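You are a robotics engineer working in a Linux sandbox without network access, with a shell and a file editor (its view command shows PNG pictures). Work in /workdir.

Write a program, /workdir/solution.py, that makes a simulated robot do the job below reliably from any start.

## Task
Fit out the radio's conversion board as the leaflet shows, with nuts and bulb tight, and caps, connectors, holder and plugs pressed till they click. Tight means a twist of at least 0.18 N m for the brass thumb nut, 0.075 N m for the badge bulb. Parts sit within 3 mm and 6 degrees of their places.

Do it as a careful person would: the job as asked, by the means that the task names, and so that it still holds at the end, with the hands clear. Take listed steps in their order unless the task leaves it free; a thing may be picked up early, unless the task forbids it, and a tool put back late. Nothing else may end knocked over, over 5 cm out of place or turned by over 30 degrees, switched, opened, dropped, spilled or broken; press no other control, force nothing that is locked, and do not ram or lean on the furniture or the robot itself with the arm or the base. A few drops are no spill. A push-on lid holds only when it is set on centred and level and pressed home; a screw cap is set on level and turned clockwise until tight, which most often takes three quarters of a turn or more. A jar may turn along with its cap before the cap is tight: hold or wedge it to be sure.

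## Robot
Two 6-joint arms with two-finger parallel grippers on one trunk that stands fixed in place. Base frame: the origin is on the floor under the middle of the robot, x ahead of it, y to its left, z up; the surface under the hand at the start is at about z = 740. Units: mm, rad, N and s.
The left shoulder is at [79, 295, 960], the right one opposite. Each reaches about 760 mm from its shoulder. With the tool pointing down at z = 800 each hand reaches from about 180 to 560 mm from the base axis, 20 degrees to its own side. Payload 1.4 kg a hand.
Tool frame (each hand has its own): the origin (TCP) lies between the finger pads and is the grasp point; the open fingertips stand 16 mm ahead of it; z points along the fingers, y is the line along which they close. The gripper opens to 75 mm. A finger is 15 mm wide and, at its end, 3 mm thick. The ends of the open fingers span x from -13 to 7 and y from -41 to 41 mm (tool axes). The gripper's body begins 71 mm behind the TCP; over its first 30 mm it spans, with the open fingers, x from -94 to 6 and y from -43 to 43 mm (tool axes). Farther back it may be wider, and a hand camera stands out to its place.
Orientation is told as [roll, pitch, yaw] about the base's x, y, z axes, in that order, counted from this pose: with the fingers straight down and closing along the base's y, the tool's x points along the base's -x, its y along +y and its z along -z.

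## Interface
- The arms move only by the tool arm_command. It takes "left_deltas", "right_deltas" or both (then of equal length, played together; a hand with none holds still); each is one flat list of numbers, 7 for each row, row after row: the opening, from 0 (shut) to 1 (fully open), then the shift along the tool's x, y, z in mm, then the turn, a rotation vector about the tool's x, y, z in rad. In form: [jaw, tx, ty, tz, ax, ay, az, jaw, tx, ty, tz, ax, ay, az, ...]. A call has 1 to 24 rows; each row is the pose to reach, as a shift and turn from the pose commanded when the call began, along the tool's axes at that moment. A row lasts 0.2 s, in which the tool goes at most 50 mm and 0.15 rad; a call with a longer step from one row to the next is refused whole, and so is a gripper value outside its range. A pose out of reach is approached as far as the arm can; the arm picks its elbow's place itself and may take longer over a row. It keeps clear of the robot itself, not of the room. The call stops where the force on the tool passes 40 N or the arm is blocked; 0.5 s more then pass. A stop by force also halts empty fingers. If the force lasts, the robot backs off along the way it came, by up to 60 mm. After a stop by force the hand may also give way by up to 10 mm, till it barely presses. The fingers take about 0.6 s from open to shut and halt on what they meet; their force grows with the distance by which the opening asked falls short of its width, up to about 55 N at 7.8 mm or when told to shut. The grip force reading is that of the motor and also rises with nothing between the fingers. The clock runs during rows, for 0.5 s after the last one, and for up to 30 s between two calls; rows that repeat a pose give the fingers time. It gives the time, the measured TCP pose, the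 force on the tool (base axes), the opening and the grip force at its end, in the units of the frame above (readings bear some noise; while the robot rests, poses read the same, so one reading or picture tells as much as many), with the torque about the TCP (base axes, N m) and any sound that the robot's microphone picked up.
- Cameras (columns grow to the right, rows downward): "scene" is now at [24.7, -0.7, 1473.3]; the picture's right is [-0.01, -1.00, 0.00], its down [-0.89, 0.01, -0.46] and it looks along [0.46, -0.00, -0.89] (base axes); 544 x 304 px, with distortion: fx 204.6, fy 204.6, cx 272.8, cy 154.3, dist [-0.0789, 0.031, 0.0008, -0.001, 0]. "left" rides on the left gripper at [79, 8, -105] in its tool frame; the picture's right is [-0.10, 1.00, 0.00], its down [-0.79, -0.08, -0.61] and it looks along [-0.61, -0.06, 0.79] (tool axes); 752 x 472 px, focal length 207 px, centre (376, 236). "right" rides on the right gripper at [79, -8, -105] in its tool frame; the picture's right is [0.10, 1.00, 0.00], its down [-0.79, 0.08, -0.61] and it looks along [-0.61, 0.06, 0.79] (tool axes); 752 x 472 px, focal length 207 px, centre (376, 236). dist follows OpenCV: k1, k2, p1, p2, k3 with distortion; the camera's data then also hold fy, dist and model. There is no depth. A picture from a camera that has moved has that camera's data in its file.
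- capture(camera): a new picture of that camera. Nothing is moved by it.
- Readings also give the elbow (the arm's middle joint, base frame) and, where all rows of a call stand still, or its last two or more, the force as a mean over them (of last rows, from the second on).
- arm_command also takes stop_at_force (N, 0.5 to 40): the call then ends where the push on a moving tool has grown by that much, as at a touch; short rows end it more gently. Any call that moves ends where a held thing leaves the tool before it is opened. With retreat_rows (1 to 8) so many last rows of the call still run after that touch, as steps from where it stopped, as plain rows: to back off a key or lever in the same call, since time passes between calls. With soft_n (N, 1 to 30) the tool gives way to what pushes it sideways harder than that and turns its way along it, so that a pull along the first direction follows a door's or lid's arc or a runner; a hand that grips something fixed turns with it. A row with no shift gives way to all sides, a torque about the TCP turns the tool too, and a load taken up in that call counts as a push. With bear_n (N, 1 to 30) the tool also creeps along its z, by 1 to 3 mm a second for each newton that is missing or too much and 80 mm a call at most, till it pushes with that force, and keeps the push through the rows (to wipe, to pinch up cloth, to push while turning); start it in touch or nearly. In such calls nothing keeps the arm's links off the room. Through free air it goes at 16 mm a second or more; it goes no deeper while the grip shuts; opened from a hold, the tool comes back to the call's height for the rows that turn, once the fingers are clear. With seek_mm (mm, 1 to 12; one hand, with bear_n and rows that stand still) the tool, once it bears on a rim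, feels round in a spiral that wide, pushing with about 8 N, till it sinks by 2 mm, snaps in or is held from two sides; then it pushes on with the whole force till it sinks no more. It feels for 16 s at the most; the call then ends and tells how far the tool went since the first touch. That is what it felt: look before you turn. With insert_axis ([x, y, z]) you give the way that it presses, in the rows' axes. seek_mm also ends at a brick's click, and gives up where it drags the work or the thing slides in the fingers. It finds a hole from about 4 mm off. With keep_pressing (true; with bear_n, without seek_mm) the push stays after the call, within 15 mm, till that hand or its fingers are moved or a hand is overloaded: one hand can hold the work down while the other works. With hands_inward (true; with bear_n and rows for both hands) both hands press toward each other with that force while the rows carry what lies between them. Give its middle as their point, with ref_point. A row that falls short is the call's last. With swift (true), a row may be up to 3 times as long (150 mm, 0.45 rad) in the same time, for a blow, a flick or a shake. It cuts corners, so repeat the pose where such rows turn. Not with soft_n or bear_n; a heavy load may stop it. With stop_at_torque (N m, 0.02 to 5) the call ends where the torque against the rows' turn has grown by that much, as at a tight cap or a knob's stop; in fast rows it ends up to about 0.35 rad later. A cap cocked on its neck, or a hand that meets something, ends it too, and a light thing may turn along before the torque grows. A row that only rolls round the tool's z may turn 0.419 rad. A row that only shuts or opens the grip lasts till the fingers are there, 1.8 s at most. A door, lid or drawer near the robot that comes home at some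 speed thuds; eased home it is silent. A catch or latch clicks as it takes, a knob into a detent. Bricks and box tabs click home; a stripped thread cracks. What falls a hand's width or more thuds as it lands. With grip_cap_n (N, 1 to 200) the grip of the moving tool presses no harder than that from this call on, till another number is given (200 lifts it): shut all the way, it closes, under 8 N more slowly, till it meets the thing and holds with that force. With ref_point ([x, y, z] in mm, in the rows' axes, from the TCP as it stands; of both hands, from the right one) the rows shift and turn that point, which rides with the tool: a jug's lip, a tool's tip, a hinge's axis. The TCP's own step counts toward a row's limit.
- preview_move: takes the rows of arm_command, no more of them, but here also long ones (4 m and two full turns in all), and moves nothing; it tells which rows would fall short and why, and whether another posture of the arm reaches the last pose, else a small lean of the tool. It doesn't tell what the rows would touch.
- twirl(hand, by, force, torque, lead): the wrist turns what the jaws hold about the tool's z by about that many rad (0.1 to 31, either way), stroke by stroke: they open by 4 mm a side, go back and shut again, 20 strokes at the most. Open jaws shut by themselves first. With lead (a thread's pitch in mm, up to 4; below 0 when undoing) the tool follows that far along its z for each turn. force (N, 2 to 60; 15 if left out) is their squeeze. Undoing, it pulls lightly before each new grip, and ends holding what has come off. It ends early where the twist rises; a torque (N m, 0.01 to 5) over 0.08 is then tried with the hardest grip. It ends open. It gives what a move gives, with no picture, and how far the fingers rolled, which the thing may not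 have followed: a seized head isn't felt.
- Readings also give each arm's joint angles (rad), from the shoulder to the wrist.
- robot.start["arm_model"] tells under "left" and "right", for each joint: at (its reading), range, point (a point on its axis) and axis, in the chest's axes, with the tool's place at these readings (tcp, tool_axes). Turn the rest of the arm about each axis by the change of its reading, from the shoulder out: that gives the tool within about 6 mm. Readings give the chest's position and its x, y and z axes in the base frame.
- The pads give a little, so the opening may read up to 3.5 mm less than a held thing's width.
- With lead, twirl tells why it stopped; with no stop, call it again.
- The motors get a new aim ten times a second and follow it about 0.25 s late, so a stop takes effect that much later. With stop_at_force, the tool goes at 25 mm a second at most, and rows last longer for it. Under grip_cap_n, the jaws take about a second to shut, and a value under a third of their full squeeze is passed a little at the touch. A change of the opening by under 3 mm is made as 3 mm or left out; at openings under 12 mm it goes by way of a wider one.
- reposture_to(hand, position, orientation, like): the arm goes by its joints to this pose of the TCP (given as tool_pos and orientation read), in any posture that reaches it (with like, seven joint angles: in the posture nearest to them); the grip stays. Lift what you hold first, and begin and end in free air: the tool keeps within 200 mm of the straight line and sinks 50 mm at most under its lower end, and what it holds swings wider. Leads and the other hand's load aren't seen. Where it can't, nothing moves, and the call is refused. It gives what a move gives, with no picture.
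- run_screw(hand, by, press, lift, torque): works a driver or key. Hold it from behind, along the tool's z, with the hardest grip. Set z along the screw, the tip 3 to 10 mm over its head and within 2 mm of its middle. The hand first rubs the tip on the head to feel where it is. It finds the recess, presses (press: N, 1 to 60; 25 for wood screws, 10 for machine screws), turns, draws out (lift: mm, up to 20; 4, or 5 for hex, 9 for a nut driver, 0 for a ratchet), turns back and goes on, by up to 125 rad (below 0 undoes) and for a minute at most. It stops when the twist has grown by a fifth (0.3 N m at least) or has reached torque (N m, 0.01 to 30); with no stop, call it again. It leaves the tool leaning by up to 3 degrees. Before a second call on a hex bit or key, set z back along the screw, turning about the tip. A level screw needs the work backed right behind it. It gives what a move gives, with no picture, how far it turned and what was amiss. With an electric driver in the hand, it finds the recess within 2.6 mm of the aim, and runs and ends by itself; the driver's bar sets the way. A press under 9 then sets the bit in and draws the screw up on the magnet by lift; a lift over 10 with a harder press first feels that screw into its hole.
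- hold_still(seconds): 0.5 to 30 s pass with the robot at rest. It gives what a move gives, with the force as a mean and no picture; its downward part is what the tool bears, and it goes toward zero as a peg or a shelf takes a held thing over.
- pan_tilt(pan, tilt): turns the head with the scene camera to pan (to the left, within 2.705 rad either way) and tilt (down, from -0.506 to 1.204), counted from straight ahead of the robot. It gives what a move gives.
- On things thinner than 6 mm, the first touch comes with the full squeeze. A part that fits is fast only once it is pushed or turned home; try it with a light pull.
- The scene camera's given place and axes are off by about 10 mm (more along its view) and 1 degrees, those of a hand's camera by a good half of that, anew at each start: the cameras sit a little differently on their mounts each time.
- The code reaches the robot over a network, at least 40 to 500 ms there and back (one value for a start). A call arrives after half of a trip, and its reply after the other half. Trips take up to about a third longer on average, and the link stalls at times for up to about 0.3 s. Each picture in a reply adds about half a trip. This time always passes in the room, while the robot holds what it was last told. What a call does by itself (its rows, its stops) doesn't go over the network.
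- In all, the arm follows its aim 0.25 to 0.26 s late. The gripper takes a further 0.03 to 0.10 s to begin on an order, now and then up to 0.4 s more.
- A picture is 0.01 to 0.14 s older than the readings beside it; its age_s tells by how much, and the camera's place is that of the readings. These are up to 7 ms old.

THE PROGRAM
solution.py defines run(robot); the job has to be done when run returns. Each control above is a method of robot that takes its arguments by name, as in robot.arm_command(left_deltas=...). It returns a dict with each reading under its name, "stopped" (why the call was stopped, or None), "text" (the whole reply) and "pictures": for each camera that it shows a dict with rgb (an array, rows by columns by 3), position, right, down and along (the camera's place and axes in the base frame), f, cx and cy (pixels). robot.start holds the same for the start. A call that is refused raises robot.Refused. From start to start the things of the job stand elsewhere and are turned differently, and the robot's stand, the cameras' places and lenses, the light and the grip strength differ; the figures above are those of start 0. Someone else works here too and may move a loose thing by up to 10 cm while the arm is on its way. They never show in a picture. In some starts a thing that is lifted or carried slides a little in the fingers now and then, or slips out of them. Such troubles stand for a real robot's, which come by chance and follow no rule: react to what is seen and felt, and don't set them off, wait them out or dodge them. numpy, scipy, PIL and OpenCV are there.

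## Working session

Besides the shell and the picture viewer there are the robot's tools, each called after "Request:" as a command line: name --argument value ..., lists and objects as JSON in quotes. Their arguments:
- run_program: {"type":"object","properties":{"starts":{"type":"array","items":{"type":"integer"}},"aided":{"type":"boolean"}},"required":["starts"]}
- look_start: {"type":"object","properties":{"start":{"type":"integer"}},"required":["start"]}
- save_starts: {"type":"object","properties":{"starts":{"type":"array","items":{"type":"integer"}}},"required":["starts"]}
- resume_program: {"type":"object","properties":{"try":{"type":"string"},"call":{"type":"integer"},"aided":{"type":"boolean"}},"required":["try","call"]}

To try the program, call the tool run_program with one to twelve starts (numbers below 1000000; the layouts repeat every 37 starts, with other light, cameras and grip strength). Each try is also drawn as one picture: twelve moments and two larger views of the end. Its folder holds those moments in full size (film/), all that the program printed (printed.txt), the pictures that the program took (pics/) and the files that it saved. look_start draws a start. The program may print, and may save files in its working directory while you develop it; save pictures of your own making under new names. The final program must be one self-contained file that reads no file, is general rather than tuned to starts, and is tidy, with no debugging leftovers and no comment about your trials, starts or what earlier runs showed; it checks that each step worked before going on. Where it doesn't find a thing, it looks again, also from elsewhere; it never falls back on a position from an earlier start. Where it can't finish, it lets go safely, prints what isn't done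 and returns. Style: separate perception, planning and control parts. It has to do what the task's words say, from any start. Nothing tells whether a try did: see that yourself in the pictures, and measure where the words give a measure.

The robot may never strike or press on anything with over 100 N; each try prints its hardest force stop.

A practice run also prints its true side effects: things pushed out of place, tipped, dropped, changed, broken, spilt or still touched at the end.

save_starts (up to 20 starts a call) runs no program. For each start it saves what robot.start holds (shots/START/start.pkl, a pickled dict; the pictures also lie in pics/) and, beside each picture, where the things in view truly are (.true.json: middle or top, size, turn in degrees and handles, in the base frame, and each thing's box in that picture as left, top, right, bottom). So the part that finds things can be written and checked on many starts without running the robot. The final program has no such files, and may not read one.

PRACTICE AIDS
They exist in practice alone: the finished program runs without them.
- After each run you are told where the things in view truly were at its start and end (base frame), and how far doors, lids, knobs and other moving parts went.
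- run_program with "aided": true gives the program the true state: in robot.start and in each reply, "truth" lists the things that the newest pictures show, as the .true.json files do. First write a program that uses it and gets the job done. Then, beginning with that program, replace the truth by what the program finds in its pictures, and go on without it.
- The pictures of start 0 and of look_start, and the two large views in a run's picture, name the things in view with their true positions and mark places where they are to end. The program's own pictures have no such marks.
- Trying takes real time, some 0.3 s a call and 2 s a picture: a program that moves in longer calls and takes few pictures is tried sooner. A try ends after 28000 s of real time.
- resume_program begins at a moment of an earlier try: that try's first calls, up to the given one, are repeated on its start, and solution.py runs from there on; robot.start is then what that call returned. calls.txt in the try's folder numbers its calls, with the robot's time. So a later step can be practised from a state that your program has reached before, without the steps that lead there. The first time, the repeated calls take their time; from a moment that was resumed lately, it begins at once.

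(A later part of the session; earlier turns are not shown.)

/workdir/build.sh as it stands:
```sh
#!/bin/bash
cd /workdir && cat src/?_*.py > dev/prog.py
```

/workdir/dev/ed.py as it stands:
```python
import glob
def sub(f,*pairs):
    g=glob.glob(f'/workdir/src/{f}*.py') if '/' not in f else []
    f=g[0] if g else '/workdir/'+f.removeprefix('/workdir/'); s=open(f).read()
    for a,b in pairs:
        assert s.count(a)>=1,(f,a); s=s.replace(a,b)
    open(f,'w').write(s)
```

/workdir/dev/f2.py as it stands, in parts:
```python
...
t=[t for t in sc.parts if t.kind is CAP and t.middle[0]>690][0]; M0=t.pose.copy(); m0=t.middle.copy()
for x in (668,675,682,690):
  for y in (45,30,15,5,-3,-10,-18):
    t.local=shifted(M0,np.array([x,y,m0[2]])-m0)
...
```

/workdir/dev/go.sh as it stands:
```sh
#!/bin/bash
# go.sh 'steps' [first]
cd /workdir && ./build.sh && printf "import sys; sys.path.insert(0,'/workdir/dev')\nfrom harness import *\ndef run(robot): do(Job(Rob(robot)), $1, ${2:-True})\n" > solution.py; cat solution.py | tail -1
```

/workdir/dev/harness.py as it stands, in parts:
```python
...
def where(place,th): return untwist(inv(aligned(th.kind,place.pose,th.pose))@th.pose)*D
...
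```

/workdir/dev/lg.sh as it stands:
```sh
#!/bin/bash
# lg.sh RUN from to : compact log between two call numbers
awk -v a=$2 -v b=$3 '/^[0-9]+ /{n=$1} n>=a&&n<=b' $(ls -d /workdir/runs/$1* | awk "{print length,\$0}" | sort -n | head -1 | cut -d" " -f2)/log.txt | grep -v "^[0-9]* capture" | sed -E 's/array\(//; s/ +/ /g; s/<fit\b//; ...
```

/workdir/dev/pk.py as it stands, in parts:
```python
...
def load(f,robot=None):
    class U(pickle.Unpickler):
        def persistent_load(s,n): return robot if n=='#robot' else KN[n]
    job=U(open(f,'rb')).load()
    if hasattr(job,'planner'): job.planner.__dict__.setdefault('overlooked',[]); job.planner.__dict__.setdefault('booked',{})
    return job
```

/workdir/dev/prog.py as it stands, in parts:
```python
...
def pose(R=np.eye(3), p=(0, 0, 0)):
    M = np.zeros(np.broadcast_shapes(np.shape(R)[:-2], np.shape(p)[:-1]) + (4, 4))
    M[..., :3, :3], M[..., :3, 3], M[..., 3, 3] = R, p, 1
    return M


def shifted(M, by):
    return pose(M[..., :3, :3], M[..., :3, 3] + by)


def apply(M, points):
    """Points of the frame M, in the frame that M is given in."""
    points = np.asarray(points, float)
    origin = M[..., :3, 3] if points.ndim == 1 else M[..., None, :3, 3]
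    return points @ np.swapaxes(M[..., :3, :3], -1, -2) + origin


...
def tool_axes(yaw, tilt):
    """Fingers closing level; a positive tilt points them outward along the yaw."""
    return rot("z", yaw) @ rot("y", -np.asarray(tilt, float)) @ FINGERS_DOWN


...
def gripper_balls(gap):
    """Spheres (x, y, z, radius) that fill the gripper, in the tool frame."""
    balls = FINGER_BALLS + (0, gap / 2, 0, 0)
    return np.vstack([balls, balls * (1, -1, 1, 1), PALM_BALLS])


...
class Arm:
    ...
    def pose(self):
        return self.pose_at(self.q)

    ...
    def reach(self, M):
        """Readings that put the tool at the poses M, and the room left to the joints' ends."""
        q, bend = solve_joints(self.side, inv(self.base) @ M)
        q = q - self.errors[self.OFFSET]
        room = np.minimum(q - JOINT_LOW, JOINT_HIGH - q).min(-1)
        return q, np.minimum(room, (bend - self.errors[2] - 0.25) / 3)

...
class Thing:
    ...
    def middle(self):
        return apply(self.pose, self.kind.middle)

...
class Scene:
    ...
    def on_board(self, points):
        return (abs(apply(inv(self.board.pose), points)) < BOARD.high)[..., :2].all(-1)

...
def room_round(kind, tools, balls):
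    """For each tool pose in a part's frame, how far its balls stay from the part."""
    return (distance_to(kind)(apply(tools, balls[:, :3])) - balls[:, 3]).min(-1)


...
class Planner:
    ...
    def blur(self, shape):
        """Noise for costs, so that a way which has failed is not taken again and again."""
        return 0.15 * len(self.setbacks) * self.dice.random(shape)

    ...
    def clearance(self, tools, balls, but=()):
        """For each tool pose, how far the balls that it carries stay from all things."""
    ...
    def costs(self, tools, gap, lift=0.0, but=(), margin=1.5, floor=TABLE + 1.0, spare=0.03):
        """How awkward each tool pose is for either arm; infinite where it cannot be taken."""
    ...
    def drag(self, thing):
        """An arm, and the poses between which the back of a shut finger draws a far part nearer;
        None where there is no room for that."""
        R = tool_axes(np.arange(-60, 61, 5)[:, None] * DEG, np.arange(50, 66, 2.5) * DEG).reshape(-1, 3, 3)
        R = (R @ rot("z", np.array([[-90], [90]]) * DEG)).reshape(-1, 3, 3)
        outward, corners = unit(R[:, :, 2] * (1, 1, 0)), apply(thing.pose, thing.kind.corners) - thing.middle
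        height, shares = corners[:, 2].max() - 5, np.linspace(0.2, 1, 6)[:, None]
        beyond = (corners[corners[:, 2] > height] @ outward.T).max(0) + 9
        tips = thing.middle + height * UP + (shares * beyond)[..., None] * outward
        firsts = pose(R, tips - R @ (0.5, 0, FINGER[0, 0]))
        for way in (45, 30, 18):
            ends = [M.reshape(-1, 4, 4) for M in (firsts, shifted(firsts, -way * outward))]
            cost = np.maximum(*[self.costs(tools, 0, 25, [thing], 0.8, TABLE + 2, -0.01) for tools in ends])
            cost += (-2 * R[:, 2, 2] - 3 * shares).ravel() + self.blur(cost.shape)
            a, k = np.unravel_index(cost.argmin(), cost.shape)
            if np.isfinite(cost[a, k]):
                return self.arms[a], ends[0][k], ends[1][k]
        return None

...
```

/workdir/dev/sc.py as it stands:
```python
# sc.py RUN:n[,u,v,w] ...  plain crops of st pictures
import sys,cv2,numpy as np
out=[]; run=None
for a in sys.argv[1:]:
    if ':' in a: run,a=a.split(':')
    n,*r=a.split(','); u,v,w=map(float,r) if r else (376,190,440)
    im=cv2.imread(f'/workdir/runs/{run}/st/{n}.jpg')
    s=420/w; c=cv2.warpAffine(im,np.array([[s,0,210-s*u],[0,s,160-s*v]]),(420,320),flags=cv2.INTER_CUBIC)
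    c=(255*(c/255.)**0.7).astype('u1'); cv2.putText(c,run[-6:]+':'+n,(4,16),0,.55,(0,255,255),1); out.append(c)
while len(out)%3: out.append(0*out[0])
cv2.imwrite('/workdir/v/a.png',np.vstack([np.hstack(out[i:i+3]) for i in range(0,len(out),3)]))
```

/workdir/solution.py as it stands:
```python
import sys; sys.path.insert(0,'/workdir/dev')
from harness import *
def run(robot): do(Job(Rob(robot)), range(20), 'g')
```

```bash
cd /workdir; grep -A0 "LEG drag\|DRAGGED" runs/0{4,5,6}*/log.txt | sed 's/runs.//; s/.log.txt//' | cut -c1-120 | awk '{k=$0} /LEG/{printf "%s",k} /DRAGGED/{sub(/.*DRAGGED/,"");print " =>" $0}' | sed 's/room.* =>/=>/' | head -50; grep -n "def on_board" -A8 src/e_scene.py; grep -n "def drag" -B1 -A3 src/*.py | head -20; grep -h "out of reach" runs/0{5,6}*/sum.txt | cut -c1-160
```

```text
040_start20:  LEG drag [ 747. -190.  747.] right [14.  2.  2.] tilt 60.0 => True [ 707. -196.  747.]
040_start29:  LEG drag [763. 258. 748.] left [20.  6.  3.] tilt 63.0 => True [729. 250. 748.]
041_start205:  LEG drag [ 757. -168.  747.] right [14.  2.  2.] tilt 60.0 => True [ 714. -178.  747.]
052_start266:  LEG drag [ 773. -200.  751.] right [22.  4.  7.] tilt 65.0 => False [ 772. -201.  751.]
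052_start270:  LEG drag [ 756. -108.  746.] right [13. 12.  1.] tilt 58.0 => True [ 722. -124.  746.]
058_start279:  LEG drag [ 754. -176.  747.] right [14.  2.  2.] tilt 60.0 => True [ 703. -181.  747.]
060_start274:  LEG drag [702. -10. 746.] right [ 9. -1.  1.] tilt 50.0 => True [690. -10. 746.]
060_start274:  LEG drag [690.  -9. 746.] right [18. -2.  1.] tilt 50.0 => True [675. -10. 746.]
060_start288:  LEG drag [784. 307. 748.] left [ 4. -0.  3.] tilt 63.0 => True [785. 310. 748.]
060_start288:  LEG drag [780. 309. 748.] left [20.  8.  3.] tilt 63.0 => True [750. 298. 748.]
060_start288:  LEG drag [748. 302. 748.] left [22.  2.  3.] tilt 63.0 => True [713. 297. 748.]
93:    def on_board(self, points):
94-        return (abs(apply(inv(self.board.pose), points)) < BOARD.high)[..., :2].all(-1)
95-
96-    def off_lane(self, points):
97-        """How far points on the mat are from where the cord will lie."""
98-        return CORD_LANE.distance(apply(inv(self.board.pose), points[..., :2] @ np.eye(2, 3) + (TABLE + 30) * UP))
99-
100-    def floor_under(self, point):
101-        return TABLE + BOARD_TOP * self.on_board(point)
src/f_planning.py-451-
src/f_planning.py:452:    def drag(self, thing):
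src/f_planning.py-453-        """An arm, and the poses between which the back of a shut finger draws a far part nearer;
src/f_planning.py-454-        None where there is no room for that."""
src/f_planning.py-455-        R = tool_axes(np.arange(-60, 61, 5)[:, None] * DEG, np.arange(50, 66, 2.5) * DEG).reshape(-1, 3, 3)
--
src/h_skills.py-169-
src/h_skills.py:170:    def drag(self, thing, arm, first, last):
src/h_skills.py-171-        """Draws a far part nearer under the back of a finger."""
src/h_skills.py-172-        hand, believed = self.hands[arm], thing.middle
src/h_skills.py-173-        self.travel(hand, shifted(first, 45 * UP))
fit 8 cap 392 s [404: the cap is out of reach] [413: the cap is out of reach] [421: the cap is out of reach] [430: the cap is out of reach] [438: the cap is out
```

```bash
cd /workdir/dev; cat > f3.py <<'E'
import sys,time; from prog import *; import pk
np.set_printoptions(precision=2,suppress=True,linewidth=200)
class R: IS_ROBOT=1
job=pk.load('/workdir/runs/060_start274/ck81.pkl',R()); sc,pl=job.scene,job.planner; pl.setbacks=[]
t=[t for t in sc.parts if t.kind is CAP and t.middle[0]>690][0]; M0=t.pose.copy(); m0=t.middle.copy()
def sweep(self,thing,side):
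    R = tool_axes(np.arange(-75, 76, 5)[:, None] * DEG, np.arange(30, 66, 2.5) * DEG).reshape(-1, 3, 3)
    R = (R @ rot("z", np.arange(-90,91,30)[:,None] * DEG)).reshape(-1, 3, 3)
    along=side*self.scene.board.pose[:3,0]
    corners = apply(thing.pose, thing.kind.corners) - thing.middle
    tips = thing.middle + 1*UP - ((-corners @ along).max() + np.array([6,10]))[:,None,None]*along
    firsts = pose(R, tips - R @ (0.5, 0, FINGER[0, 0])).reshape(-1,4,4)
    room=room_round(thing.kind,inv(thing.pose)@firsts,gripper_balls(0))
    firsts=firsts[room>2.5]
    ends=[firsts,shifted(firsts,25*along),shifted(firsts,50*along)]
    cost=np.max([self.costs(tools,0,25,[thing],0.8,TABLE+2,-0.01) for tools in ends],0)
    a,k=np.unravel_index(cost.argmin(),cost.shape); T=firsts[k]
    return cost[a,k].round(2),self.arms[a].name,T[:3,2],T[:3,1],self.clearance(T[None],gripper_balls(0),[thing]).round(1),self.arms[a].reach(T)[1].round(3),np.isfinite(cost).sum()
for x in (668,675,688,702):
  for y in (30,15,-3,-10,-40):
    t.local=shifted(M0,np.array([x,y,m0[2]])-m0)
    for side in (1,-1):
        t0=time.time(); print(x,y,side,*sweep(pl,t,side),round(time.time()-t0,1))
E
python f3.py
```

```text
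668 30 1 inf left [ 0.13 -0.48 -0.87] [-0.22  0.84 -0.5 ] [1.8] -0.33 0 1.8
668 30 -1 inf left [ 0.45  0.78 -0.42] [-0.21 -0.37 -0.91] [-17.] -0.722 0 0.2
668 15 1 inf left [ 0.13 -0.48 -0.87] [-0.22  0.84 -0.5 ] [1.3] -0.339 0 0.3
668 15 -1 inf left [ 0.45  0.78 -0.42] [-0.21 -0.37 -0.91] [-17.] -0.685 0 0.3
668 -3 1 inf left [ 0.13 -0.48 -0.87] [-0.22  0.84 -0.5 ] [0.6] -0.352 0 0.3
668 -3 -1 inf left [ 0.45  0.78 -0.42] [-0.21 -0.37 -0.91] [-17.] -0.644 0 0.2
668 -10 1 inf left [ 0.13 -0.48 -0.87] [-0.22  0.84 -0.5 ] [0.4] -0.357 0 0.3
668 -10 -1 inf left [ 0.45  0.78 -0.42] [-0.21 -0.37 -0.91] [-17.] -0.629 0 0.2
668 -40 1 inf left [ 0.13 -0.48 -0.87] [-0.22  0.84 -0.5 ] [-2.9] -0.383 0 0.3
668 -40 -1 inf left [ 0.45  0.78 -0.42] [-0.21 -0.37 -0.91] [-17.] -0.635 0 0.2
675 30 1 inf left [ 0.13 -0.48 -0.87] [-0.22  0.84 -0.5 ] [8.8] -0.351 0 0.3
675 30 -1 inf left [ 0.45  0.78 -0.42] [-0.21 -0.37 -0.91] [-17.] -0.736 0 0.2
675 15 1 inf left [ 0.13 -0.48 -0.87] [-0.22  0.84 -0.5 ] [8.2] -0.36 0 0.3
675 15 -1 inf left [ 0.45  0.78 -0.42] [-0.21 -0.37 -0.91] [-17.] -0.7 0 0.2
675 -3 1 inf left [ 0.13 -0.48 -0.87] [-0.22  0.84 -0.5 ] [7.6] -0.373 0 0.3
675 -3 -1 inf left [ 0.45  0.78 -0.42] [-0.21 -0.37 -0.91] [-17.] -0.658 0 0.2
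675 -10 1 inf left [ 0.13 -0.48 -0.87] [-0.22  0.84 -0.5 ] [7.3] -0.378 0 0.3
675 -10 -1 inf left [ 0.45  0.78 -0.42] [-0.21 -0.37 -0.91] [-17.] -0.642 0 0.2
675 -40 1 2.06 right [ 0.57  0.05 -0.82] [0.82 0.07 0.57] [0.9] 0.014 1 0.3
675 -40 -1 inf left [ 0.45  0.78 -0.42] [-0.21 -0.37 -0.91] [-17.] -0.649 0 0.2
688 30 1 inf left [ 0.13 -0.48 -0.87] [-0.22  0.84 -0.5 ] [8.8] -0.39 0 0.2
688 30 -1 inf left [ 0.45  0.78 -0.42] [-0.21 -0.37 -0.91] [-17.] -0.763 0 0.2
688 15 1 inf left [ 0.13 -0.48 -0.87] [-0.22  0.84 -0.5 ] [8.7] -0.4 0 0.2
688 15 -1 inf left [ 0.45  0.78 -0.42] [-0.21 -0.37 -0.91] [-17.] -0.726 0 0.2
688 -3 1 1.04 right [ 0.74  0.2  -0.64] [0.41 0.63 0.66] [2.4] 0.041 1 0.2
688 -3 -1 inf left [ 0.45  0.78 -0.42] [-0.21 -0.37 -0.91] [-17.] -0.684 0 0.2
688 -10 1 0.68 right [ 0.74  0.2  -0.64] [0.41 0.63 0.66] [3.7] 0.061 4 0.2
688 -10 -1 1.0 right [ 0.67  0.31 -0.68] [0.61 0.29 0.74] [1.6] 0.121 2 0.2
688 -40 1 0.36 right [ 0.49  0.59 -0.64] [-0.74 -0.11 -0.66] [4.3] 0.109 19 0.2
688 -40 -1 0.58 right [ 0.64  0.3  -0.71] [0.64 0.3  0.71] [5.4] 0.128 21 0.2
702 30 1 inf left [ 0.13 -0.48 -0.87] [-0.22  0.84 -0.5 ] [-3.] -0.434 0 0.2
702 30 -1 inf left [ 0.45  0.78 -0.42] [-0.21 -0.37 -0.91] [-17.] -0.792 0 0.2
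702 15 1 inf left [ 0.13 -0.48 -0.87] [-0.22  0.84 -0.5 ] [-3.2] -0.443 0 0.2
702 15 -1 inf left [ 0.45  0.78 -0.42] [-0.21 -0.37 -0.91] [-17.] -0.754 0 0.2
702 -3 1 inf left [ 0.13 -0.48 -0.87] [-0.22  0.84 -0.5 ] [-3.4] -0.456 0 0.2
702 -3 -1 inf left [ 0.45  0.78 -0.42] [-0.21 -0.37 -0.91] [-17.] -0.711 0 0.2
702 -10 1 inf left [ 0.13 -0.48 -0.87] [-0.22  0.84 -0.5 ] [-3.5] -0.462 0 0.2
702 -10 -1 inf left [ 0.45  0.78 -0.42] [-0.21 -0.37 -0.91] [-17.] -0.695 0 0.2
702 -40 1 0.55 right [ 0.5   0.5  -0.71] [-0.5  -0.5  -0.71] [5.9] 0.062 19 0.2
702 -40 -1 0.97 right [ 0.47  0.56 -0.68] [-0.43 -0.52 -0.74] [1.6] 0.061 3 0.2
```

```bash
cd /workdir/dev; python - <<'E'
import ed
ed.sub('f_p',("""            cost += (-2 * R[:, 2, 2] - 3 * shares).ravel() + self.blur(cost.shape)
            a, k = np.unravel_index(cost.argmin(), cost.shape)
            if np.isfinite(cost[a, k]):
""","""            cornered = self.scene.on_board(thing.middle - (way + 18) * outward)
            cost += (np.where(cornered, np.inf, -2 * R[:, 2, 2]) - 3 * shares).ravel() + self.blur(cost.shape)
            a, k = np.unravel_index(cost.argmin(), cost.shape)
            if np.isfinite(cost[a, k]):
"""))
E
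./go.sh '[]' "'g'"
```

```text
def run(robot): do(Job(Rob(robot)), [], 'g')
```

Request:
run_program --starts '[274,237,200,163,126,89]'

```text
start 274: the program ran to its end; ended at 358 s after 127 calls; force stops 0; side effects: none; picture: runs/061_start274/film.png
truly, at the start (base frame, mm): conversion board middle [569.0, -34.0, 778.0], turned -87.0 degrees; red amplifier module middle [633.0, -288.0, 751.0], turned 167.0 degrees; white spacer middle [414.0, -167.0, 747.0], turned 11.0 degrees; white spacer middle [420.0, -286.0, 747.0], turned 165.0 degrees; black power supply middle [651.0, 215.0, 756.0], turned -97.0 degrees; wooden clamp bar middle [400.0, 0.0, 746.0], turned -104.0 degrees; black post cap middle [509.0, -217.0, 746.0], turned 49.0 degrees; black post cap middle [559.0, -415.0, 746.0], turned -58.0 degrees; green terminal block middle [394.0, -344.0, 746.0], turned -138.0 degrees; green terminal block middle [517.0, -427.0, 746.0], turned 130.0 degrees; brass thumb nut middle [399.0, 168.0, 747.0], turned 90.0 degrees; brass thumb nut middle [427.0, 104.0, 747.0], turned -41.0 degrees; green lever connector middle [515.0, 263.0, 747.0], turned 76.0 degrees; green lever connector middle [467.0, 378.0, 747.0], turned -53.0 degrees; badge lamp holder middle [465.0, -304.0, 753.0], turned -108.0 degrees; badge bulb middle [405.0, -390.0, 750.0], turned 75.0 degrees
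truly, at the end (base frame, mm): conversion board middle [569.0, -34.0, 778.0], turned -87.0 degrees; red amplifier module middle [633.0, -288.0, 751.0], turned 167.0 degrees; white spacer middle [414.0, -167.0, 747.0], turned 11.0 degrees; white spacer middle [665.0, -375.0, 747.0], turned -22.0 degrees; white spacer middle [707.0, -120.0, 747.0], turned -145.0 degrees; white spacer middle [420.0, -286.0, 747.0], turned 165.0 degrees; black power supply middle [651.0, 215.0, 756.0], turned -97.0 degrees; wooden clamp bar middle [400.0, 0.0, 746.0], turned -104.0 degrees; black post cap middle [509.0, -217.0, 746.0], turned 49.0 degrees; black post cap middle [692.0, 20.0, 746.0], turned -96.0 degrees; black post cap middle [625.0, -205.0, 746.0], turned 4.0 degrees; black post cap middle [559.0, -415.0, 746.0], turned -58.0 degrees; green terminal block middle [394.0, -344.0, 746.0], turned -138.0 degrees; green terminal block middle [517.0, -427.0, 746.0], turned 130.0 degrees; brass thumb nut middle [399.0, 168.0, 747.0], turned 90.0 degrees; brass thumb nut middle [427.0, 104.0, 747.0], turned -41.0 degrees

start 237: the program ran to its end; ended at 202 s after 92 calls; force stops 1, the hardest at 40 N; side effects: none; picture: runs/061_start237/film.png
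truly, at the start (base frame, mm): conversion board middle [569.0, -34.0, 778.0], turned -87.0 degrees; red amplifier module middle [633.0, -288.0, 751.0], turned 167.0 degrees; white spacer middle [414.0, -167.0, 747.0], turned 11.0 degrees; white spacer middle [665.0, -375.0, 747.0], turned -22.0 degrees; white spacer middle [420.0, -286.0, 747.0], turned 165.0 degrees; black power supply middle [651.0, 215.0, 756.0], turned -97.0 degrees; wooden clamp bar middle [400.0, 0.0, 746.0], turned -104.0 degrees; black post cap middle [509.0, -217.0, 746.0], turned 49.0 degrees; black post cap middle [625.0, -205.0, 746.0], turned 4.0 degrees; black post cap middle [559.0, -415.0, 746.0], turned -58.0 degrees; green terminal block middle [394.0, -344.0, 746.0], turned -138.0 degrees; green terminal block middle [517.0, -427.0, 746.0], turned 130.0 degrees; brass thumb nut middle [399.0, 168.0, 747.0], turned 90.0 degrees; brass thumb nut middle [427.0, 104.0, 747.0], turned -41.0 degrees; green lever connector middle [515.0, 263.0, 747.0], turned 76.0 degrees; green lever connector middle [467.0, 378.0, 747.0], turned -53.0 degrees
truly, at the end (base frame, mm): conversion board middle [569.0, -34.0, 778.0], turned -87.0 degrees; red amplifier module middle [633.0, -288.0, 751.0], turned 167.0 degrees; white spacer middle [414.0, -167.0, 747.0], turned 11.0 degrees; white spacer middle [665.0, -375.0, 747.0], turned -22.0 degrees; white spacer middle [707.0, -120.0, 747.0], turned -145.0 degrees; white spacer middle [420.0, -286.0, 747.0], turned 165.0 degrees; black power supply middle [651.0, 215.0, 756.0], turned -97.0 degrees; wooden clamp bar middle [400.0, 0.0, 746.0], turned -104.0 degrees; black post cap middle [509.0, -217.0, 746.0], turned 49.0 degrees; black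 post cap middle [688.0, 88.0, 746.0], turned -64.0 degrees; black post cap middle [625.0, -205.0, 746.0], turned 4.0 degrees; black post cap middle [559.0, -415.0, 746.0], turned -58.0 degrees; green terminal block middle [394.0, -344.0, 746.0], turned -138.0 degrees; green terminal block middle [517.0, -427.0, 746.0], turned 130.0 degrees; brass thumb nut middle [399.0, 168.0, 747.0], turned 90.0 degrees; brass thumb nut middle [427.0, 104.0, 747.0], turned -41.0 degrees

start 200: the program ran to its end; ended at 282 s after 134 calls; force stops 0; side effects: none; picture: runs/061_start200/film.png
truly, at the start (base frame, mm): conversion board middle [569.0, -34.0, 778.0], turned -87.0 degrees; red amplifier module middle [633.0, -288.0, 751.0], turned 167.0 degrees; white spacer middle [414.0, -167.0, 747.0], turned 11.0 degrees; white spacer middle [665.0, -375.0, 747.0], turned -22.0 degrees; white spacer middle [420.0, -286.0, 747.0], turned 165.0 degrees; black power supply middle [651.0, 215.0, 756.0], turned -97.0 degrees; wooden clamp bar middle [400.0, 0.0, 746.0], turned -104.0 degrees; black post cap middle [509.0, -217.0, 746.0], turned 49.0 degrees; black post cap middle [704.0, -3.0, 746.0], turned 20.0 degrees; black post cap middle [559.0, -415.0, 746.0], turned -58.0 degrees; green terminal block middle [394.0, -344.0, 746.0], turned -138.0 degrees; green terminal block middle [517.0, -427.0, 746.0], turned 130.0 degrees; brass thumb nut middle [399.0, 168.0, 747.0], turned 90.0 degrees; brass thumb nut middle [427.0, 104.0, 747.0], turned -41.0 degrees; green lever connector middle [515.0, 263.0, 747.0], turned 76.0 degrees; green lever connector middle [467.0, 378.0, 747.0], turned -53.0 degrees
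truly, at the end (base frame, mm): conversion board middle [569.0, -34.0, 778.0], turned -87.0 degrees; red amplifier module middle [633.0, -288.0, 751.0], turned 167.0 degrees; white spacer middle [414.0, -167.0, 747.0], turned 11.0 degrees; white spacer middle [665.0, -375.0, 747.0], turned -22.0 degrees; white spacer middle [707.0, -120.0, 747.0], turned -145.0 degrees; white spacer middle [420.0, -286.0, 747.0], turned 165.0 degrees; black power supply middle [651.0, 215.0, 756.0], turned -97.0 degrees; wooden clamp bar middle [400.0, 0.0, 746.0], turned -104.0 degrees; black post cap middle [509.0, -217.0, 746.0], turned 49.0 degrees; black post cap middle [447.0, -227.0, 746.0], turned -59.0 degrees; black post cap middle [557.0, -214.0, 746.0], turned -63.0 degrees; black post cap middle [559.0, -415.0, 746.0], turned -58.0 degrees; green terminal block middle [394.0, -344.0, 746.0], turned -138.0 degrees; green terminal block middle [517.0, -427.0, 746.0], turned 130.0 degrees; brass thumb nut middle [399.0, 168.0, 747.0], turned 90.0 degrees; brass thumb nut middle [427.0, 104.0, 747.0], turned -41.0 degrees

start 163: the program ran to its end; ended at 294 s after 116 calls; force stops 0; side effects: none; picture: runs/061_start163/film.png
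truly, at the start (base frame, mm): conversion board middle [569.0, -34.0, 778.0], turned -87.0 degrees; red amplifier module middle [633.0, -288.0, 751.0], turned 167.0 degrees; white spacer middle [414.0, -167.0, 747.0], turned 11.0 degrees; white spacer middle [665.0, -375.0, 747.0], turned -22.0 degrees; white spacer middle [420.0, -286.0, 747.0], turned 165.0 degrees; black power supply middle [651.0, 215.0, 756.0], turned -97.0 degrees; wooden clamp bar middle [400.0, 0.0, 746.0], turned -104.0 degrees; black post cap middle [509.0, -217.0, 746.0], turned 49.0 degrees; black post cap middle [559.0, -415.0, 746.0], turned -58.0 degrees; green terminal block middle [394.0, -344.0, 746.0], turned -138.0 degrees; green terminal block middle [517.0, -427.0, 746.0], turned 130.0 degrees; brass thumb nut middle [399.0, 168.0, 747.0], turned 90.0 degrees; brass thumb nut middle [427.0, 104.0, 747.0], turned -41.0 degrees; green lever connector middle [515.0, 263.0, 747.0], turned 76.0 degrees; green lever connector middle [467.0, 378.0, 747.0], turned -53.0 degrees; badge lamp holder middle [465.0, -304.0, 753.0], turned -108.0 degrees
truly, at the end (base frame, mm): conversion board middle [569.0, -34.0, 778.0], turned -87.0 degrees; red amplifier module middle [633.0, -288.0, 751.0], turned 167.0 degrees; white spacer middle [414.0, -167.0, 747.0], turned 11.0 degrees; white spacer middle [665.0, -375.0, 747.0], turned -22.0 degrees; white spacer middle [707.0, -120.0, 747.0], turned -145.0 degrees; white spacer middle [420.0, -286.0, 747.0], turned 165.0 degrees; black power supply middle [651.0, 215.0, 756.0], turned -97.0 degrees; wooden clamp bar middle [400.0, 0.0, 746.0], turned -104.0 degrees; black post cap middle [509.0, -217.0, 746.0], turned 49.0 degrees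; black post cap middle [672.0, -9.0, 746.0], turned 140.0 degrees; black post cap middle [625.0, -205.0, 746.0], turned 4.0 degrees; black post cap middle [559.0, -415.0, 746.0], turned -58.0 degrees; green terminal block middle [394.0, -344.0, 746.0], turned -138.0 degrees; green terminal block middle [517.0, -427.0, 746.0], turned 130.0 degrees; brass thumb nut middle [399.0, 168.0, 747.0], turned 90.0 degrees; brass thumb nut middle [427.0, 104.0, 747.0], turned -41.0 degrees

start 126: the program ran to its end; ended at 201 s after 73 calls; force stops 0; side effects: none; picture: runs/061_start126/film.png
truly, at the start (base frame, mm): conversion board middle [569.0, -34.0, 778.0], turned -87.0 degrees; red amplifier module middle [633.0, -288.0, 751.0], turned 167.0 degrees; white spacer middle [414.0, -167.0, 747.0], turned 11.0 degrees; white spacer middle [665.0, -375.0, 747.0], turned -22.0 degrees; white spacer middle [420.0, -286.0, 747.0], turned 165.0 degrees; black power supply middle [651.0, 215.0, 756.0], turned -97.0 degrees; wooden clamp bar middle [400.0, 0.0, 746.0], turned -104.0 degrees; black post cap middle [509.0, -217.0, 746.0], turned 49.0 degrees; black post cap middle [559.0, -415.0, 746.0], turned -58.0 degrees; green terminal block middle [394.0, -344.0, 746.0], turned -138.0 degrees; green terminal block middle [517.0, -427.0, 746.0], turned 130.0 degrees; brass thumb nut middle [399.0, 168.0, 747.0], turned 90.0 degrees; brass thumb nut middle [427.0, 104.0, 747.0], turned -41.0 degrees; green lever connector middle [515.0, 263.0, 747.0], turned 76.0 degrees; green lever connector middle [467.0, 378.0, 747.0], turned -53.0 degrees; badge lamp holder middle [465.0, -304.0, 753.0], turned -108.0 degrees
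truly, at the end (base frame, mm): conversion board middle [569.0, -34.0, 778.0], turned -87.0 degrees; red amplifier module middle [633.0, -288.0, 751.0], turned 167.0 degrees; white spacer middle [414.0, -167.0, 747.0], turned 11.0 degrees; white spacer middle [665.0, -375.0, 747.0], turned -22.0 degrees; white spacer middle [707.0, -120.0, 747.0], turned -145.0 degrees; white spacer middle [420.0, -286.0, 747.0], turned 165.0 degrees; black power supply middle [651.0, 215.0, 756.0], turned -97.0 degrees; wooden clamp bar middle [400.0, 0.0, 746.0], turned -104.0 degrees; black post cap middle [509.0, -217.0, 746.0], turned 49.0 degrees; black post cap middle [704.0, -3.0, 746.0], turned 20.0 degrees; black post cap middle [625.0, -205.0, 746.0], turned 4.0 degrees; black post cap middle [559.0, -415.0, 746.0], turned -58.0 degrees; green terminal block middle [394.0, -344.0, 746.0], turned -138.0 degrees; green terminal block middle [517.0, -427.0, 746.0], turned 130.0 degrees; brass thumb nut middle [399.0, 168.0, 747.0], turned 90.0 degrees; brass thumb nut middle [427.0, 104.0, 747.0], turned -41.0 degrees

start 89: the program ran to its end; ended at 295 s after 127 calls; force stops 0; side effects: none; picture: runs/061_start89/film.png
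truly, at the start (base frame, mm): conversion board middle [569.0, -34.0, 778.0], turned -87.0 degrees; red amplifier module middle [633.0, -288.0, 751.0], turned 167.0 degrees; white spacer middle [414.0, -167.0, 747.0], turned 11.0 degrees; white spacer middle [665.0, -375.0, 747.0], turned -22.0 degrees; white spacer middle [420.0, -286.0, 747.0], turned 165.0 degrees; black power supply middle [651.0, 215.0, 756.0], turned -97.0 degrees; wooden clamp bar middle [400.0, 0.0, 746.0], turned -104.0 degrees; black post cap middle [509.0, -217.0, 746.0], turned 49.0 degrees; black post cap middle [704.0, -3.0, 746.0], turned 20.0 degrees; black post cap middle [559.0, -415.0, 746.0], turned -58.0 degrees; green terminal block middle [394.0, -344.0, 746.0], turned -138.0 degrees; green terminal block middle [517.0, -427.0, 746.0], turned 130.0 degrees; brass thumb nut middle [399.0, 168.0, 747.0], turned 90.0 degrees; brass thumb nut middle [427.0, 104.0, 747.0], turned -41.0 degrees; green lever connector middle [515.0, 263.0, 747.0], turned 76.0 degrees; green lever connector middle [467.0, 378.0, 747.0], turned -53.0 degrees
truly, at the end (base frame, mm): conversion board middle [569.0, -34.0, 778.0], turned -87.0 degrees; red amplifier module middle [633.0, -288.0, 751.0], turned 167.0 degrees; white spacer middle [414.0, -167.0, 747.0], turned 11.0 degrees; white spacer middle [665.0, -375.0, 747.0], turned -22.0 degrees; white spacer middle [707.0, -120.0, 747.0], turned -145.0 degrees; white spacer middle [420.0, -286.0, 747.0], turned 165.0 degrees; black power supply middle [651.0, 215.0, 756.0], turned -97.0 degrees; wooden clamp bar middle [411.0, 46.0, 746.0], turned -101.0 degrees; black post cap middle [509.0, -217.0, 746.0], turned 49.0 degrees; black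 post cap middle [444.0, -222.0, 746.0], turned 122.0 degrees; black post cap middle [625.0, -205.0, 746.0], turned 4.0 degrees; black post cap middle [559.0, -415.0, 746.0], turned -58.0 degrees; green terminal block middle [394.0, -344.0, 746.0], turned -138.0 degrees; green terminal block middle [517.0, -427.0, 746.0], turned 130.0 degrees; brass thumb nut middle [399.0, 168.0, 747.0], turned 90.0 degrees; brass thumb nut middle [427.0, 104.0, 747.0], turned -41.0 degrees
```

```bash
cd /workdir; for n in 274 237 200 163 126 89; do echo "== $n"; cat runs/061_start$n/sum.txt | cut -c1-420; grep "LEG\|DRAGGED\|TROUBLE" runs/061_start$n/log.txt | cut -c1-150; done
```

```text
== 274
find_board 0
explore 4
missing ['stand', 'thumb nut']
complete 31 r r r r s
gather cap 86 D H [124: the cap is not held right]
cpu 52 calls 127 left []
  LEG drag [702. -11. 746.] right [ 9. -1.  1.] tilt 50.0 room 0.02029539988823385
   DRAGGED True [688. -11. 746.]
  LEG cap [687. -10. 746.] right yaw -10 tilt 43 askew 26.0 lean 0.50 axis [-0.5  -0.72 -0.48]
   TROUBLE the cap is not held right
== 237
find_board 0
explore 4
missing ['stand']
complete 30 r r
gather cap 34 D [53: the cap has rolled away] D H [80: move stopped: stopped in row 1 (right hand): the force on the tool pas] H [89: the cap is not where it was]
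cpu 37 calls 92 left []
  LEG drag [704.  -4. 746.] right [ 9. -1.  1.] tilt 50.0 room 0.022334204831405895
   DRAGGED False [704.  -2. 746.]
   TROUBLE the cap has rolled away
  LEG drag [691.  -4. 746.] right [9. 7. 1.] tilt 55.0 room 0.015504373669884053
   DRAGGED True [682. -10. 746.]
  LEG cap [682. -10. 746.] right yaw 5 tilt 44 askew 38.25 lean 0.38 axis [-0.38 -0.9  -0.2 ]
   TROUBLE move stopped: stopped in row 1 (right hand): the force on the tool passed its limit at 40 N (the readings are from after the stop); the com
  LEG cap [680.   9. 746.] left yaw -10 tilt 44 askew 38.25 lean -0.28 axis [ 0.28 -0.93 -0.25]
   TROUBLE the cap is not where it was
== 200
find_board 0
explore 4
missing ['thumb nut']
complete 29 r r r r r s
gather cap 54 D D H [100: the fingers do not get down round the cap] H ~ l
cpu 57 calls 134 left []
  LEG drag [708.  -1. 746.] right [ 9. -1.  1.] tilt 50.0 room 0.0222907819318639
   DRAGGED True [698.  -2. 746.]
  LEG drag [697.  -2. 746.] right [9. 7. 1.] tilt 55.0 room -0.007608522871763723
   DRAGGED True [687. -11. 746.]
  LEG cap [686. -12. 746.] right yaw 0 tilt 44 askew 38.25 lean 0.38 axis [-0.38 -0.83 -0.41]
   TROUBLE the fingers do not get down round the cap
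  LEG cap [686. -12. 746.] right yaw 0 tilt 44 askew 38.25 lean 0.38 axis [-0.38 -0.84 -0.39]
== 163
find_board 0
explore 4
missing ['amplifier', 'stand', 'thumb nut']
complete 31 r r r r r r r r r r s r r s
gather cap 95 D [113: the cap has rolled away]
cpu 62 calls 116 left []
  LEG drag [702. -12. 746.] right [ 9. -1.  1.] tilt 50.0 room 0.02794225827749645
   DRAGGED False [701. -12. 746.]
   TROUBLE the cap has rolled away
== 126
find_board 0
explore 4
missing ['stand', 'thumb nut']
complete 30 r r r r s
gather cap 64 [70: the cap is not where it was]
cpu 40 calls 73 left []
   TROUBLE the cap is not where it was
== 89
find_board 0
explore 4
missing ['stand', 'thumb nut']
complete 30 r r r r r r s
gather cap 72 D [92: the cap has rolled away] H l
cpu 56 calls 127 left []
  LEG drag [701.  -5. 746.] right [ 9. -1.  1.] tilt 50.0 room 0.02981120004117473
   DRAGGED False [701.  -4. 746.]
   TROUBLE the cap has rolled away
  LEG cap [685.  -7. 746.] right yaw -7 tilt 43 askew 26.0 lean 0.44 axis [-0.44 -0.75 -0.49]
```

```bash
cd /workdir/dev; sed -i 's/for x in (668,675,682,690):/for x in (675,690,705):/; s/for y in (45,30,15,5,-3,-10,-18):/for y in (-40,-60,-80,-100,-120,-140,-160):/' f2.py; sed -i 's/^for x in (675/pl.overlooked=[p for p in sc.parts if p.kind is SPACER]\nfor x in (675/' f2.py; python f2.py | sed 's/np.float64//g'; ./lg.sh 061_start237 70 84 | cut -c1-200;  ./lg.sh 061_start274 112 126 | cut -c1-200; python sc.py 061_start274:115 118 061_start237:74 77 061_start163:112 061_start126:70
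```

```text
675 -40 668 right yaw 5 tilt 42 lean 0.29 26.0 clear [(-0.8), (-0.8), (-0.9), (-0.8)] up [(4.8), (11.7), (18.6)] room 0.014 3.2
675 -60 660 right yaw 16 tilt 43 lean 0.20 38.25 clear [(-1.4), (-1.6), (-1.0), (-1.2)] up [(4.4), (12.4), (19.1)] room 0.048 0.8
675 -80 653 right yaw 6 tilt 43 lean 0.20 38.25 clear [(-1.6), (-1.8), (-1.9), (-1.5)] up [(4.1), (10.9), (17.9)] room 0.093 0.5
675 -100 647 right yaw 10 tilt 42 lean 0.10 38.25 clear [(-1.1), (-1.3), (-1.5), (-1.3)] up [(4.7), (11.5), (19.7)] room 0.087 0.5
675 -120 641 right yaw 10 tilt 42 lean 0.10 38.25 clear [(-1.3), (-1.5), (-1.7), (-1.7)] up [(4.3), (11.1), (19.2)] room 0.114 0.3
675 -140 635 right yaw 5 tilt 42 lean 0.10 50.5 clear [(-0.5), (-2.1), (-1.5), (-1.8)] up [(3.9), (10.3), (17.4)] room 0.138 0.4
675 -160 631 right yaw -5 tilt 42 lean 0.00 38.25 clear [(-0.2), (-0.2), (-0.7), (-1.5)] up [(5.5), (12.1), (19.5)] room 0.118 0.2
690 -40 682 right yaw 3 tilt 43 lean 0.44 38.25 clear [(-1.6), (-1.6), (-1.6), (-1.6)] up [(7.1), (14.5), (20.0)] room 0.037 1.1
690 -60 674 right yaw -5 tilt 42 lean 0.39 38.25 clear [(1.2), (1.4), (1.4), (1.4)] up [(7.7), (13.8), (20.0)] room 0.046 0.7
690 -80 667 right yaw 48 tilt 47 lean -0.19 38.25 clear [(-1.9), (-1.5), (-1.5), (-1.5)] up [(3.7), (10.9), (18.1)] room 0.062 0.5
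690 -100 661 right yaw 40 tilt 50 lean -0.00 38.25 clear [(-0.4), (0.5), (0.5), (0.5)] up [(6.6), (13.7), (20.0)] room 0.084 0.3
690 -120 655 right yaw 30 tilt 48 lean 0.00 38.25 clear [(0.3), (0.3), (0.3), (0.3)] up [(7.6), (15.1), (20.0)] room 0.115 0.1
690 -140 650 right yaw 25 tilt 48 lean 0.00 38.25 clear [(1.7), (2.7), (3.3), (4.4)] up [(8.4), (15.7), (20.0)] room 0.145 0.1
690 -160 645 right yaw 15 tilt 48 lean 0.00 38.25 clear [(2.8), (2.8), (2.8), (2.8)] up [(10.1), (17.4), (20.0)] room 0.171 0.2
705 -40 695 right yaw 73 tilt 42 lean -0.55 26.0 clear [(-0.4), (-0.4), (-0.4), (-0.4)] up [(9.1), (18.7), (20.0)] room 0.058 0.8
705 -60 688 right yaw 65 tilt 49 lean -0.40 38.25 clear [(-1.0), (-1.0), (-1.0), (-1.0)] up [(7.3), (15.6), (20.0)] room 0.044 0.5
705 -80 681 right yaw 51 tilt 49 lean -0.30 38.25 clear [(-0.7), (-0.7), (-0.7), (-0.7)] up [(5.6), (13.7), (20.0)] room 0.065 0.4
705 -100 675 right yaw 43 tilt 49 lean -0.18 38.25 clear [(2.6), (2.6), (2.6), (2.6)] up [(11.4), (19.5), (20.0)] room 0.072 0.2
705 -120 670 right yaw 35 tilt 50 lean -0.00 38.25 clear [(7.7), (9.1), (10.7), (11.4)] up [(15.3), (20.0), (20.0)] room 0.067 0.1
705 -140 665 right yaw 25 tilt 50 lean 0.00 38.25 clear [(7.1), (7.1), (7.1), (7.1)] up [(13.2), (20.0), (20.0)] room 0.123 0.1
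705 -160 660 right yaw 20 tilt 50 lean -0.00 38.25 clear [(10.4), (11.3), (12.4), (13.1)] up [(18.2), (20.0), (20.0)] room 0.137 0.1
 fit board 609 0.76 6 [0.2 -0.1 1.6 0.1 -0.3 0.1]
 DRAGGED True [682. -10. 746.]
 LEG cap [682. -10. 746.] right yaw 5 tilt 44 askew 38.25 lean 0.38 axis [-0.38 -0.9 -0.2 ]
71 166s r travel<pick<move 12 [673.2 -9.2 786.6] F [-6. -2.5 1.2]  gap 38.0 0.1
 fit board 688 0.79 4 [0.7 -1. -0.4 -0. -0.1 0.1]
 fit cap 20 1.00 0 [1. 0.1 -0.5 0.2 -0.5 -0.2]
73 168s r glide<pick<move 3 [675.2 -14.7 771.9] F [-7.7 -2.3 2.1]  gap 38.0 0.1
74 169s r glide<pick<move 3 [677. -12.1 761.5] F [-12.2 -4.7 6.8]  gap 38.0 0.0
 fit board 695 0.68 7 [0.5 -0.3 -0.3 -0. 0.1 0.1]
76 171s r settle<pick<move 3 [677.7 -11.7 760.4] F [-13. -5.5 10.4]  gap 37.9 0.1
77 172s r settle<pick<move 4 [678.7 -11.5 761. ] F [-9.9 -3.7 7.7]  gap 37.9 0.0
78 173s r settle<pick<move 4 [679.8 -11.3 761.3] F [-10.1 -3.1 6.5]  gap 37.9 0.0
79 175s r settle<pick<move 4 [679.2 -10.2 761.6] F [-6.7 -3. 4.5]  gap 37.9 0.1
80 176s r close<pick<move 2 [678.8 -9.5 762.8] F [-4.65 -2.72 5.11]  gap 0.0 41.4 stops so far: 1 the hardest at 40 N stopped in row 1 (right hand): t
 TROUBLE move stopped: stopped in row 1 (right hand): the force on the tool passed its limit at 40 N (the readings are from after the stop); the comma
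81 177s r open<recover<do 1 [679.1 -9.8 763.3] F [1.22 0.4 0.16]  gap 20.0 0.0 stops so far: 1 the hardest at 40 N
82 179s r glide<recover<do 5 [679.8 -10. 803. ] F [-5.3 -3.5 -0.1]  gap 20.0 0.0 stops so far: 1 the hardest at 40 N
83 181s r travel<_look_at<observe 7 [657.5 -24.3 886. ] F [8.6 3.8 0.7]  gap 75.0 0.0 stops so far: 1 the hardest at 40 N
 fit board 540 0.74 5 [0.1 0.3 1.8 0.1 -0.2 -0. ]
 fit board 668 0.69 7 [-0.7 0.6 0.3 0.1 0.2 0.1]
 LEG cap [687. -10. 746.] right yaw -10 tilt 43 askew 26.0 lean 0.50 axis [-0.5 -0.72 -0.48]
113 330s l park<travel<pick 19 [285.9 485. 996.9] F [3.9 2.9 2.4]  gap 75.0 0.2
114 335s r travel<pick<move 20 [677.4 0.7 786.3] F [-10.5 -4.2 2.3]  gap 25.5 0.0
 fit board 668 0.71 6 [1.5 -0.9 1.4 0.2 -0. -0.3]
 fit cap 39 0.87 3 [2.8 -0.8 -1.3 0. -0. -4.7]
116 338s r glide<pick<move 3 [682.8 -3.2 771.7] F [-7.3 -3. 2.4]  gap 25.5 0.0
117 339s r glide<pick<move 3 [684.9 -2.9 760.6] F [0.3 -0.1 5.1]  gap 25.5 0.1
 fit board 635 0.72 5 [-0.7 1.1 -0.1 -0.1 0.1 0.2]
119 342s r settle<pick<move 3 [685.5 -1.4 759.7] F [-9.6 -4. 8.7]  gap 25.5 0.0
120 344s r settle<pick<move 4 [685.8 -1.4 760.2] F [-1.3 -1.5 4.9]  gap 25.5 0.1
121 345s r settle<pick<move 3 [686. -1.6 759.6] F [-9. -3.7 7.7]  gap 25.5 0.0
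122 347s r settle<pick<move 4 [686.4 -2.2 760.1] F [-6.8 -2.9 5.2]  gap 25.5 0.0
123 348s r close<pick<move 2 [684.1 -1.6 755.9] F [-0.77 -0.39 2.91]  gap 0.0 40.8
124 350s r glide<rise<pick 3 [679.8 -3.4 767.5] F [-0.2 -0.4 -2.6]  gap 0.0 41.0
 TROUBLE the cap is not held right
125 351s r open<recover<do 1 [679.8 -3.6 767.7] F [2.31 1. -2.45]  gap 20.1 0.2
126 353s r glide<recover<do 5 [679.2 -6.1 802.3] F [1.6 1.2 -3.3]  gap 20.1 0.1
CHECKPOINT 126[ WARN:0@0.024] global loadsave.cpp:275 findDecoder imread_('/workdir/runs/061_start237/st/74.jpg'): can't open/read file: check file path/integrity
Traceback (most recent call last):
  File "/workdir/dev/sc.py", line 8, in <module>
    s=420/w; c=cv2.warpAffine(im,np.array([[s,0,210-s*u],[0,s,160-s*v]]),(420,320),flags=cv2.INTER_CUBIC)
               ~~~~~~~~~~~~~~^^^^^^^^^^^^^^^^^^^^^^^^^^^^^^^^^^^^^^^^^^^^^^^^^^^^^^^^^^^^^^^^^^^^^^^^^^^^
cv2.error: OpenCV(4.12.0) /io/opencv/modules/imgproc/src/imgwarp.cpp:2720: error: (-215:Assertion failed) src.cols > 0 && src.rows > 0 in function 'warpAffine'
```

```bash
cd /workdir/dev; cat > f3.py <<'E'
import sys,time; from prog import *; import pk
np.set_printoptions(precision=2,suppress=True,linewidth=200)
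class R: IS_ROBOT=1
job=pk.load('/workdir/runs/060_start274/ck81.pkl',R()); sc,pl=job.scene,job.planner; pl.setbacks=[]
pl.overlooked=[p for p in sc.parts if p.kind is SPACER]
t=[t for t in sc.parts if t.kind is CAP and t.middle[0]>690][0]; M0=t.pose.copy(); m0=t.middle.copy()
def sweep(self,thing,side):
    R = tool_axes(np.arange(-75, 76, 5)[:, None] * DEG, np.arange(35, 66, 2.5) * DEG).reshape(-1, 3, 3)
    R = (R @ rot("z", np.arange(-90,91,15)[:,None] * DEG)).reshape(-1, 3, 3)
    along,out=side*self.scene.board.pose[:3,0],self.scene.board.pose[:3,1]
    corners = apply(thing.pose, thing.kind.corners) - thing.middle
    tips = thing.middle + 1.5*UP - ((-corners @ along).max() + np.array([4,8]))[:,None,None,None]*along + np.array([-3,0,3])[:,None,None]*out
    firsts = pose(R, tips - R @ (0.5, 0, FINGER[0, 0])).reshape(-1,4,4)
    firsts=firsts[np.max([arm.reach(firsts)[1] for arm in self.arms], axis=0) > -0.01]
    room=room_round(thing.kind,inv(thing.pose)@firsts,gripper_balls(0))
    firsts=firsts[room>2]
    for way in (50,30,18):
        cost=np.max([self.costs(shifted(firsts,s*way*along),0,25,[thing],-0.5,TABLE+1,-0.01) for s in (0,.5,1)],0)
        a,k=np.unravel_index(cost.argmin(),cost.shape); T=firsts[k]
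        if np.isfinite(cost[a,k]): return way,cost[a,k].round(2),self.arms[a].name,T[:3,2],T[:3,1],(apply(T,(0.5,0,15.4))-thing.middle).round(),self.clearance(T[None],gripper_balls(0),[thing]).round(1),self.arms[a].reach(T)[1].round(3),np.isfinite(cost).sum()
    return ()
for x in (668,675,688,702):
  for y in (30,15,-3,-10,-40):
    t.local=shifted(M0,np.array([x,y,m0[2]])-m0)
    for side in (1,-1):
        t0=time.time(); print(x,y,side,*sweep(pl,t,side),round(time.time()-t0,1))
E
python f3.py
```

```text
668 30 1 30 1.01 left [ 0.53 -0.37 -0.77] [-0.63  0.44 -0.64] [ 2. 16.  1.] [-0.2] 0.115 3 3.6
668 30 -1 1.4
668 15 1 3.1
668 15 -1 1.4
668 -3 1 3.1
668 -3 -1 18 2.39 right [ 0.32  0.69 -0.64] [-0.83 -0.11 -0.54] [  4. -15.   2.] [0.1] 0.04 2 1.6
668 -10 1 2.8
668 -10 -1 18 1.68 right [ 0.37  0.64 -0.68] [-0.85 -0.06 -0.52] [  4. -15.   2.] [-0.2] 0.058 2 1.6
668 -40 1 2.7
668 -40 -1 30 2.02 right [ 0.31  0.67 -0.68] [-0.84 -0.13 -0.52] [  4. -15.   2.] [-0.4] 0.061 1 1.3
675 30 1 30 0.4 left [ 0.63 -0.44 -0.64] [-0.36  0.57 -0.74] [ 2. 16.  1.] [1.5] 0.176 80 2.2
675 30 -1 1.3
675 15 1 18 0.47 left [ 0.61 -0.51 -0.61] [-0.28  0.58 -0.77] [ 2. 16.  1.] [1.] 0.154 32 2.9
675 15 -1 30 1.23 right [ 0.63  0.44 -0.64] [0.53 0.37 0.77] [  4. -15.   2.] [0.7] 0.096 3 1.0
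675 -3 1 50 1.14 right [ 0.72  0.26 -0.64] [0.19 0.82 0.54] [ 2. 16.  1.] [-0.5] 0.055 6 1.1
675 -3 -1 30 0.51 right [ 0.7   0.12 -0.71] [0.7  0.12 0.71] [  4. -15.   2.] [1.3] 0.152 93 0.9
675 -10 1 50 0.81 right [ 0.73 -0.06 -0.68] [0.67 0.2  0.71] [ 2. 16.  1.] [0.2] 0.075 14 0.9
675 -10 -1 50 0.9 right [ 0.64  0.37 -0.68] [0.59 0.34 0.74] [  4. -15.   2.] [0.6] 0.133 8 0.7
675 -40 1 50 0.55 right [ 0.47  0.56 -0.68] [-0.76 -0.13 -0.64] [-1. 16.  1.] [0.5] 0.134 72 0.9
675 -40 -1 50 0.48 right [ 0.7   0.12 -0.71] [0.7  0.12 0.71] [  4. -15.   2.] [0.8] 0.2 122 0.7
688 30 1 30 0.24 left [ 0.66 -0.38 -0.64] [-0.41  0.53 -0.74] [ 2. 16.  1.] [6.9] 0.159 128 1.5
688 30 -1 50 2.15 left [ 0.61 -0.35 -0.71] [-0.28  0.74 -0.61] [  1. -15.   2.] [-0.4] 0.008 1 0.5
688 15 1 30 1.08 left [ 0.61 -0.51 -0.61] [-0.28  0.58 -0.77] [ 2. 16.  1.] [6.9] 0.101 4 1.4
688 15 -1 30 0.73 right [ 0.69  0.4  -0.61] [0.53 0.3  0.79] [ -2. -15.   2.] [0.6] 0.124 10 0.6
688 -3 1 50 0.55 right [ 0.77  0.21 -0.61] [0.38 0.62 0.69] [-4. 16.  1.] [1.] 0.101 10 0.9
688 -3 -1 50 1.22 right [ 0.71  0.41 -0.57] [0.35 0.5  0.79] [  4. -15.   2.] [2.8] 0.126 5 0.4
688 -10 1 50 0.51 right [ 0.74  0.2  -0.64] [0.41 0.63 0.66] [-4. 16.  1.] [2.5] 0.081 20 0.7
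688 -10 -1 50 0.67 right [ 0.74  0.35 -0.57] [0.39 0.47 0.79] [  4. -15.   2.] [2.4] 0.158 23 0.5
688 -40 1 50 0.23 right [ 0.49  0.59 -0.64] [-0.74 -0.11 -0.66] [-4. 16.  1.] [5.] 0.125 134 0.7
688 -40 -1 50 0.31 right [ 0.72  0.26 -0.64] [0.49 0.46 0.74] [  1. -15.   2.] [3.1] 0.173 126 0.5
702 30 1 30 0.5 left [ 0.72 -0.34 -0.61] [-0.27  0.68 -0.69] [-4. 16.  1.] [8.2] 0.159 42 1.0
702 30 -1 0.5
702 15 1 18 0.49 left [ 0.69 -0.4  -0.61] [-0.38  0.52 -0.77] [-3. 12.  1.] [1.2] 0.133 45 1.3
702 15 -1 30 1.18 right [ 0.75  0.27 -0.61] [0.57 0.21 0.79] [ -2. -15.   2.] [-0.2] 0.109 4 0.3
702 -3 1 50 1.33 right [ 0.77  0.21 -0.61] [0.38 0.62 0.69] [-4. 16.  1.] [1.] 0.027 2 0.5
702 -3 -1 30 0.83 right [ 0.77  0.28 -0.57] [0.3  0.64 0.71] [ -2. -15.   2.] [4.6] 0.115 18 0.4
702 -10 1 30 0.66 right [ 0.79  0.21 -0.57] [0.35 0.61 0.71] [-4. 16.  1.] [0.7] 0.086 8 0.8
702 -10 -1 50 1.03 right [ 0.74  0.35 -0.57] [0.39 0.47 0.79] [ -2. -15.   2.] [4.] 0.129 2 0.3
702 -40 1 50 0.37 right [ 0.56  0.47 -0.68] [-0.52 -0.43 -0.74] [-1. 16.  1.] [2.9] 0.106 74 0.4
702 -40 -1 50 0.77 right [ 0.44  0.63 -0.64] [-0.57 -0.36 -0.74] [ -2. -15.   2.] [0.] 0.116 18 0.4
```

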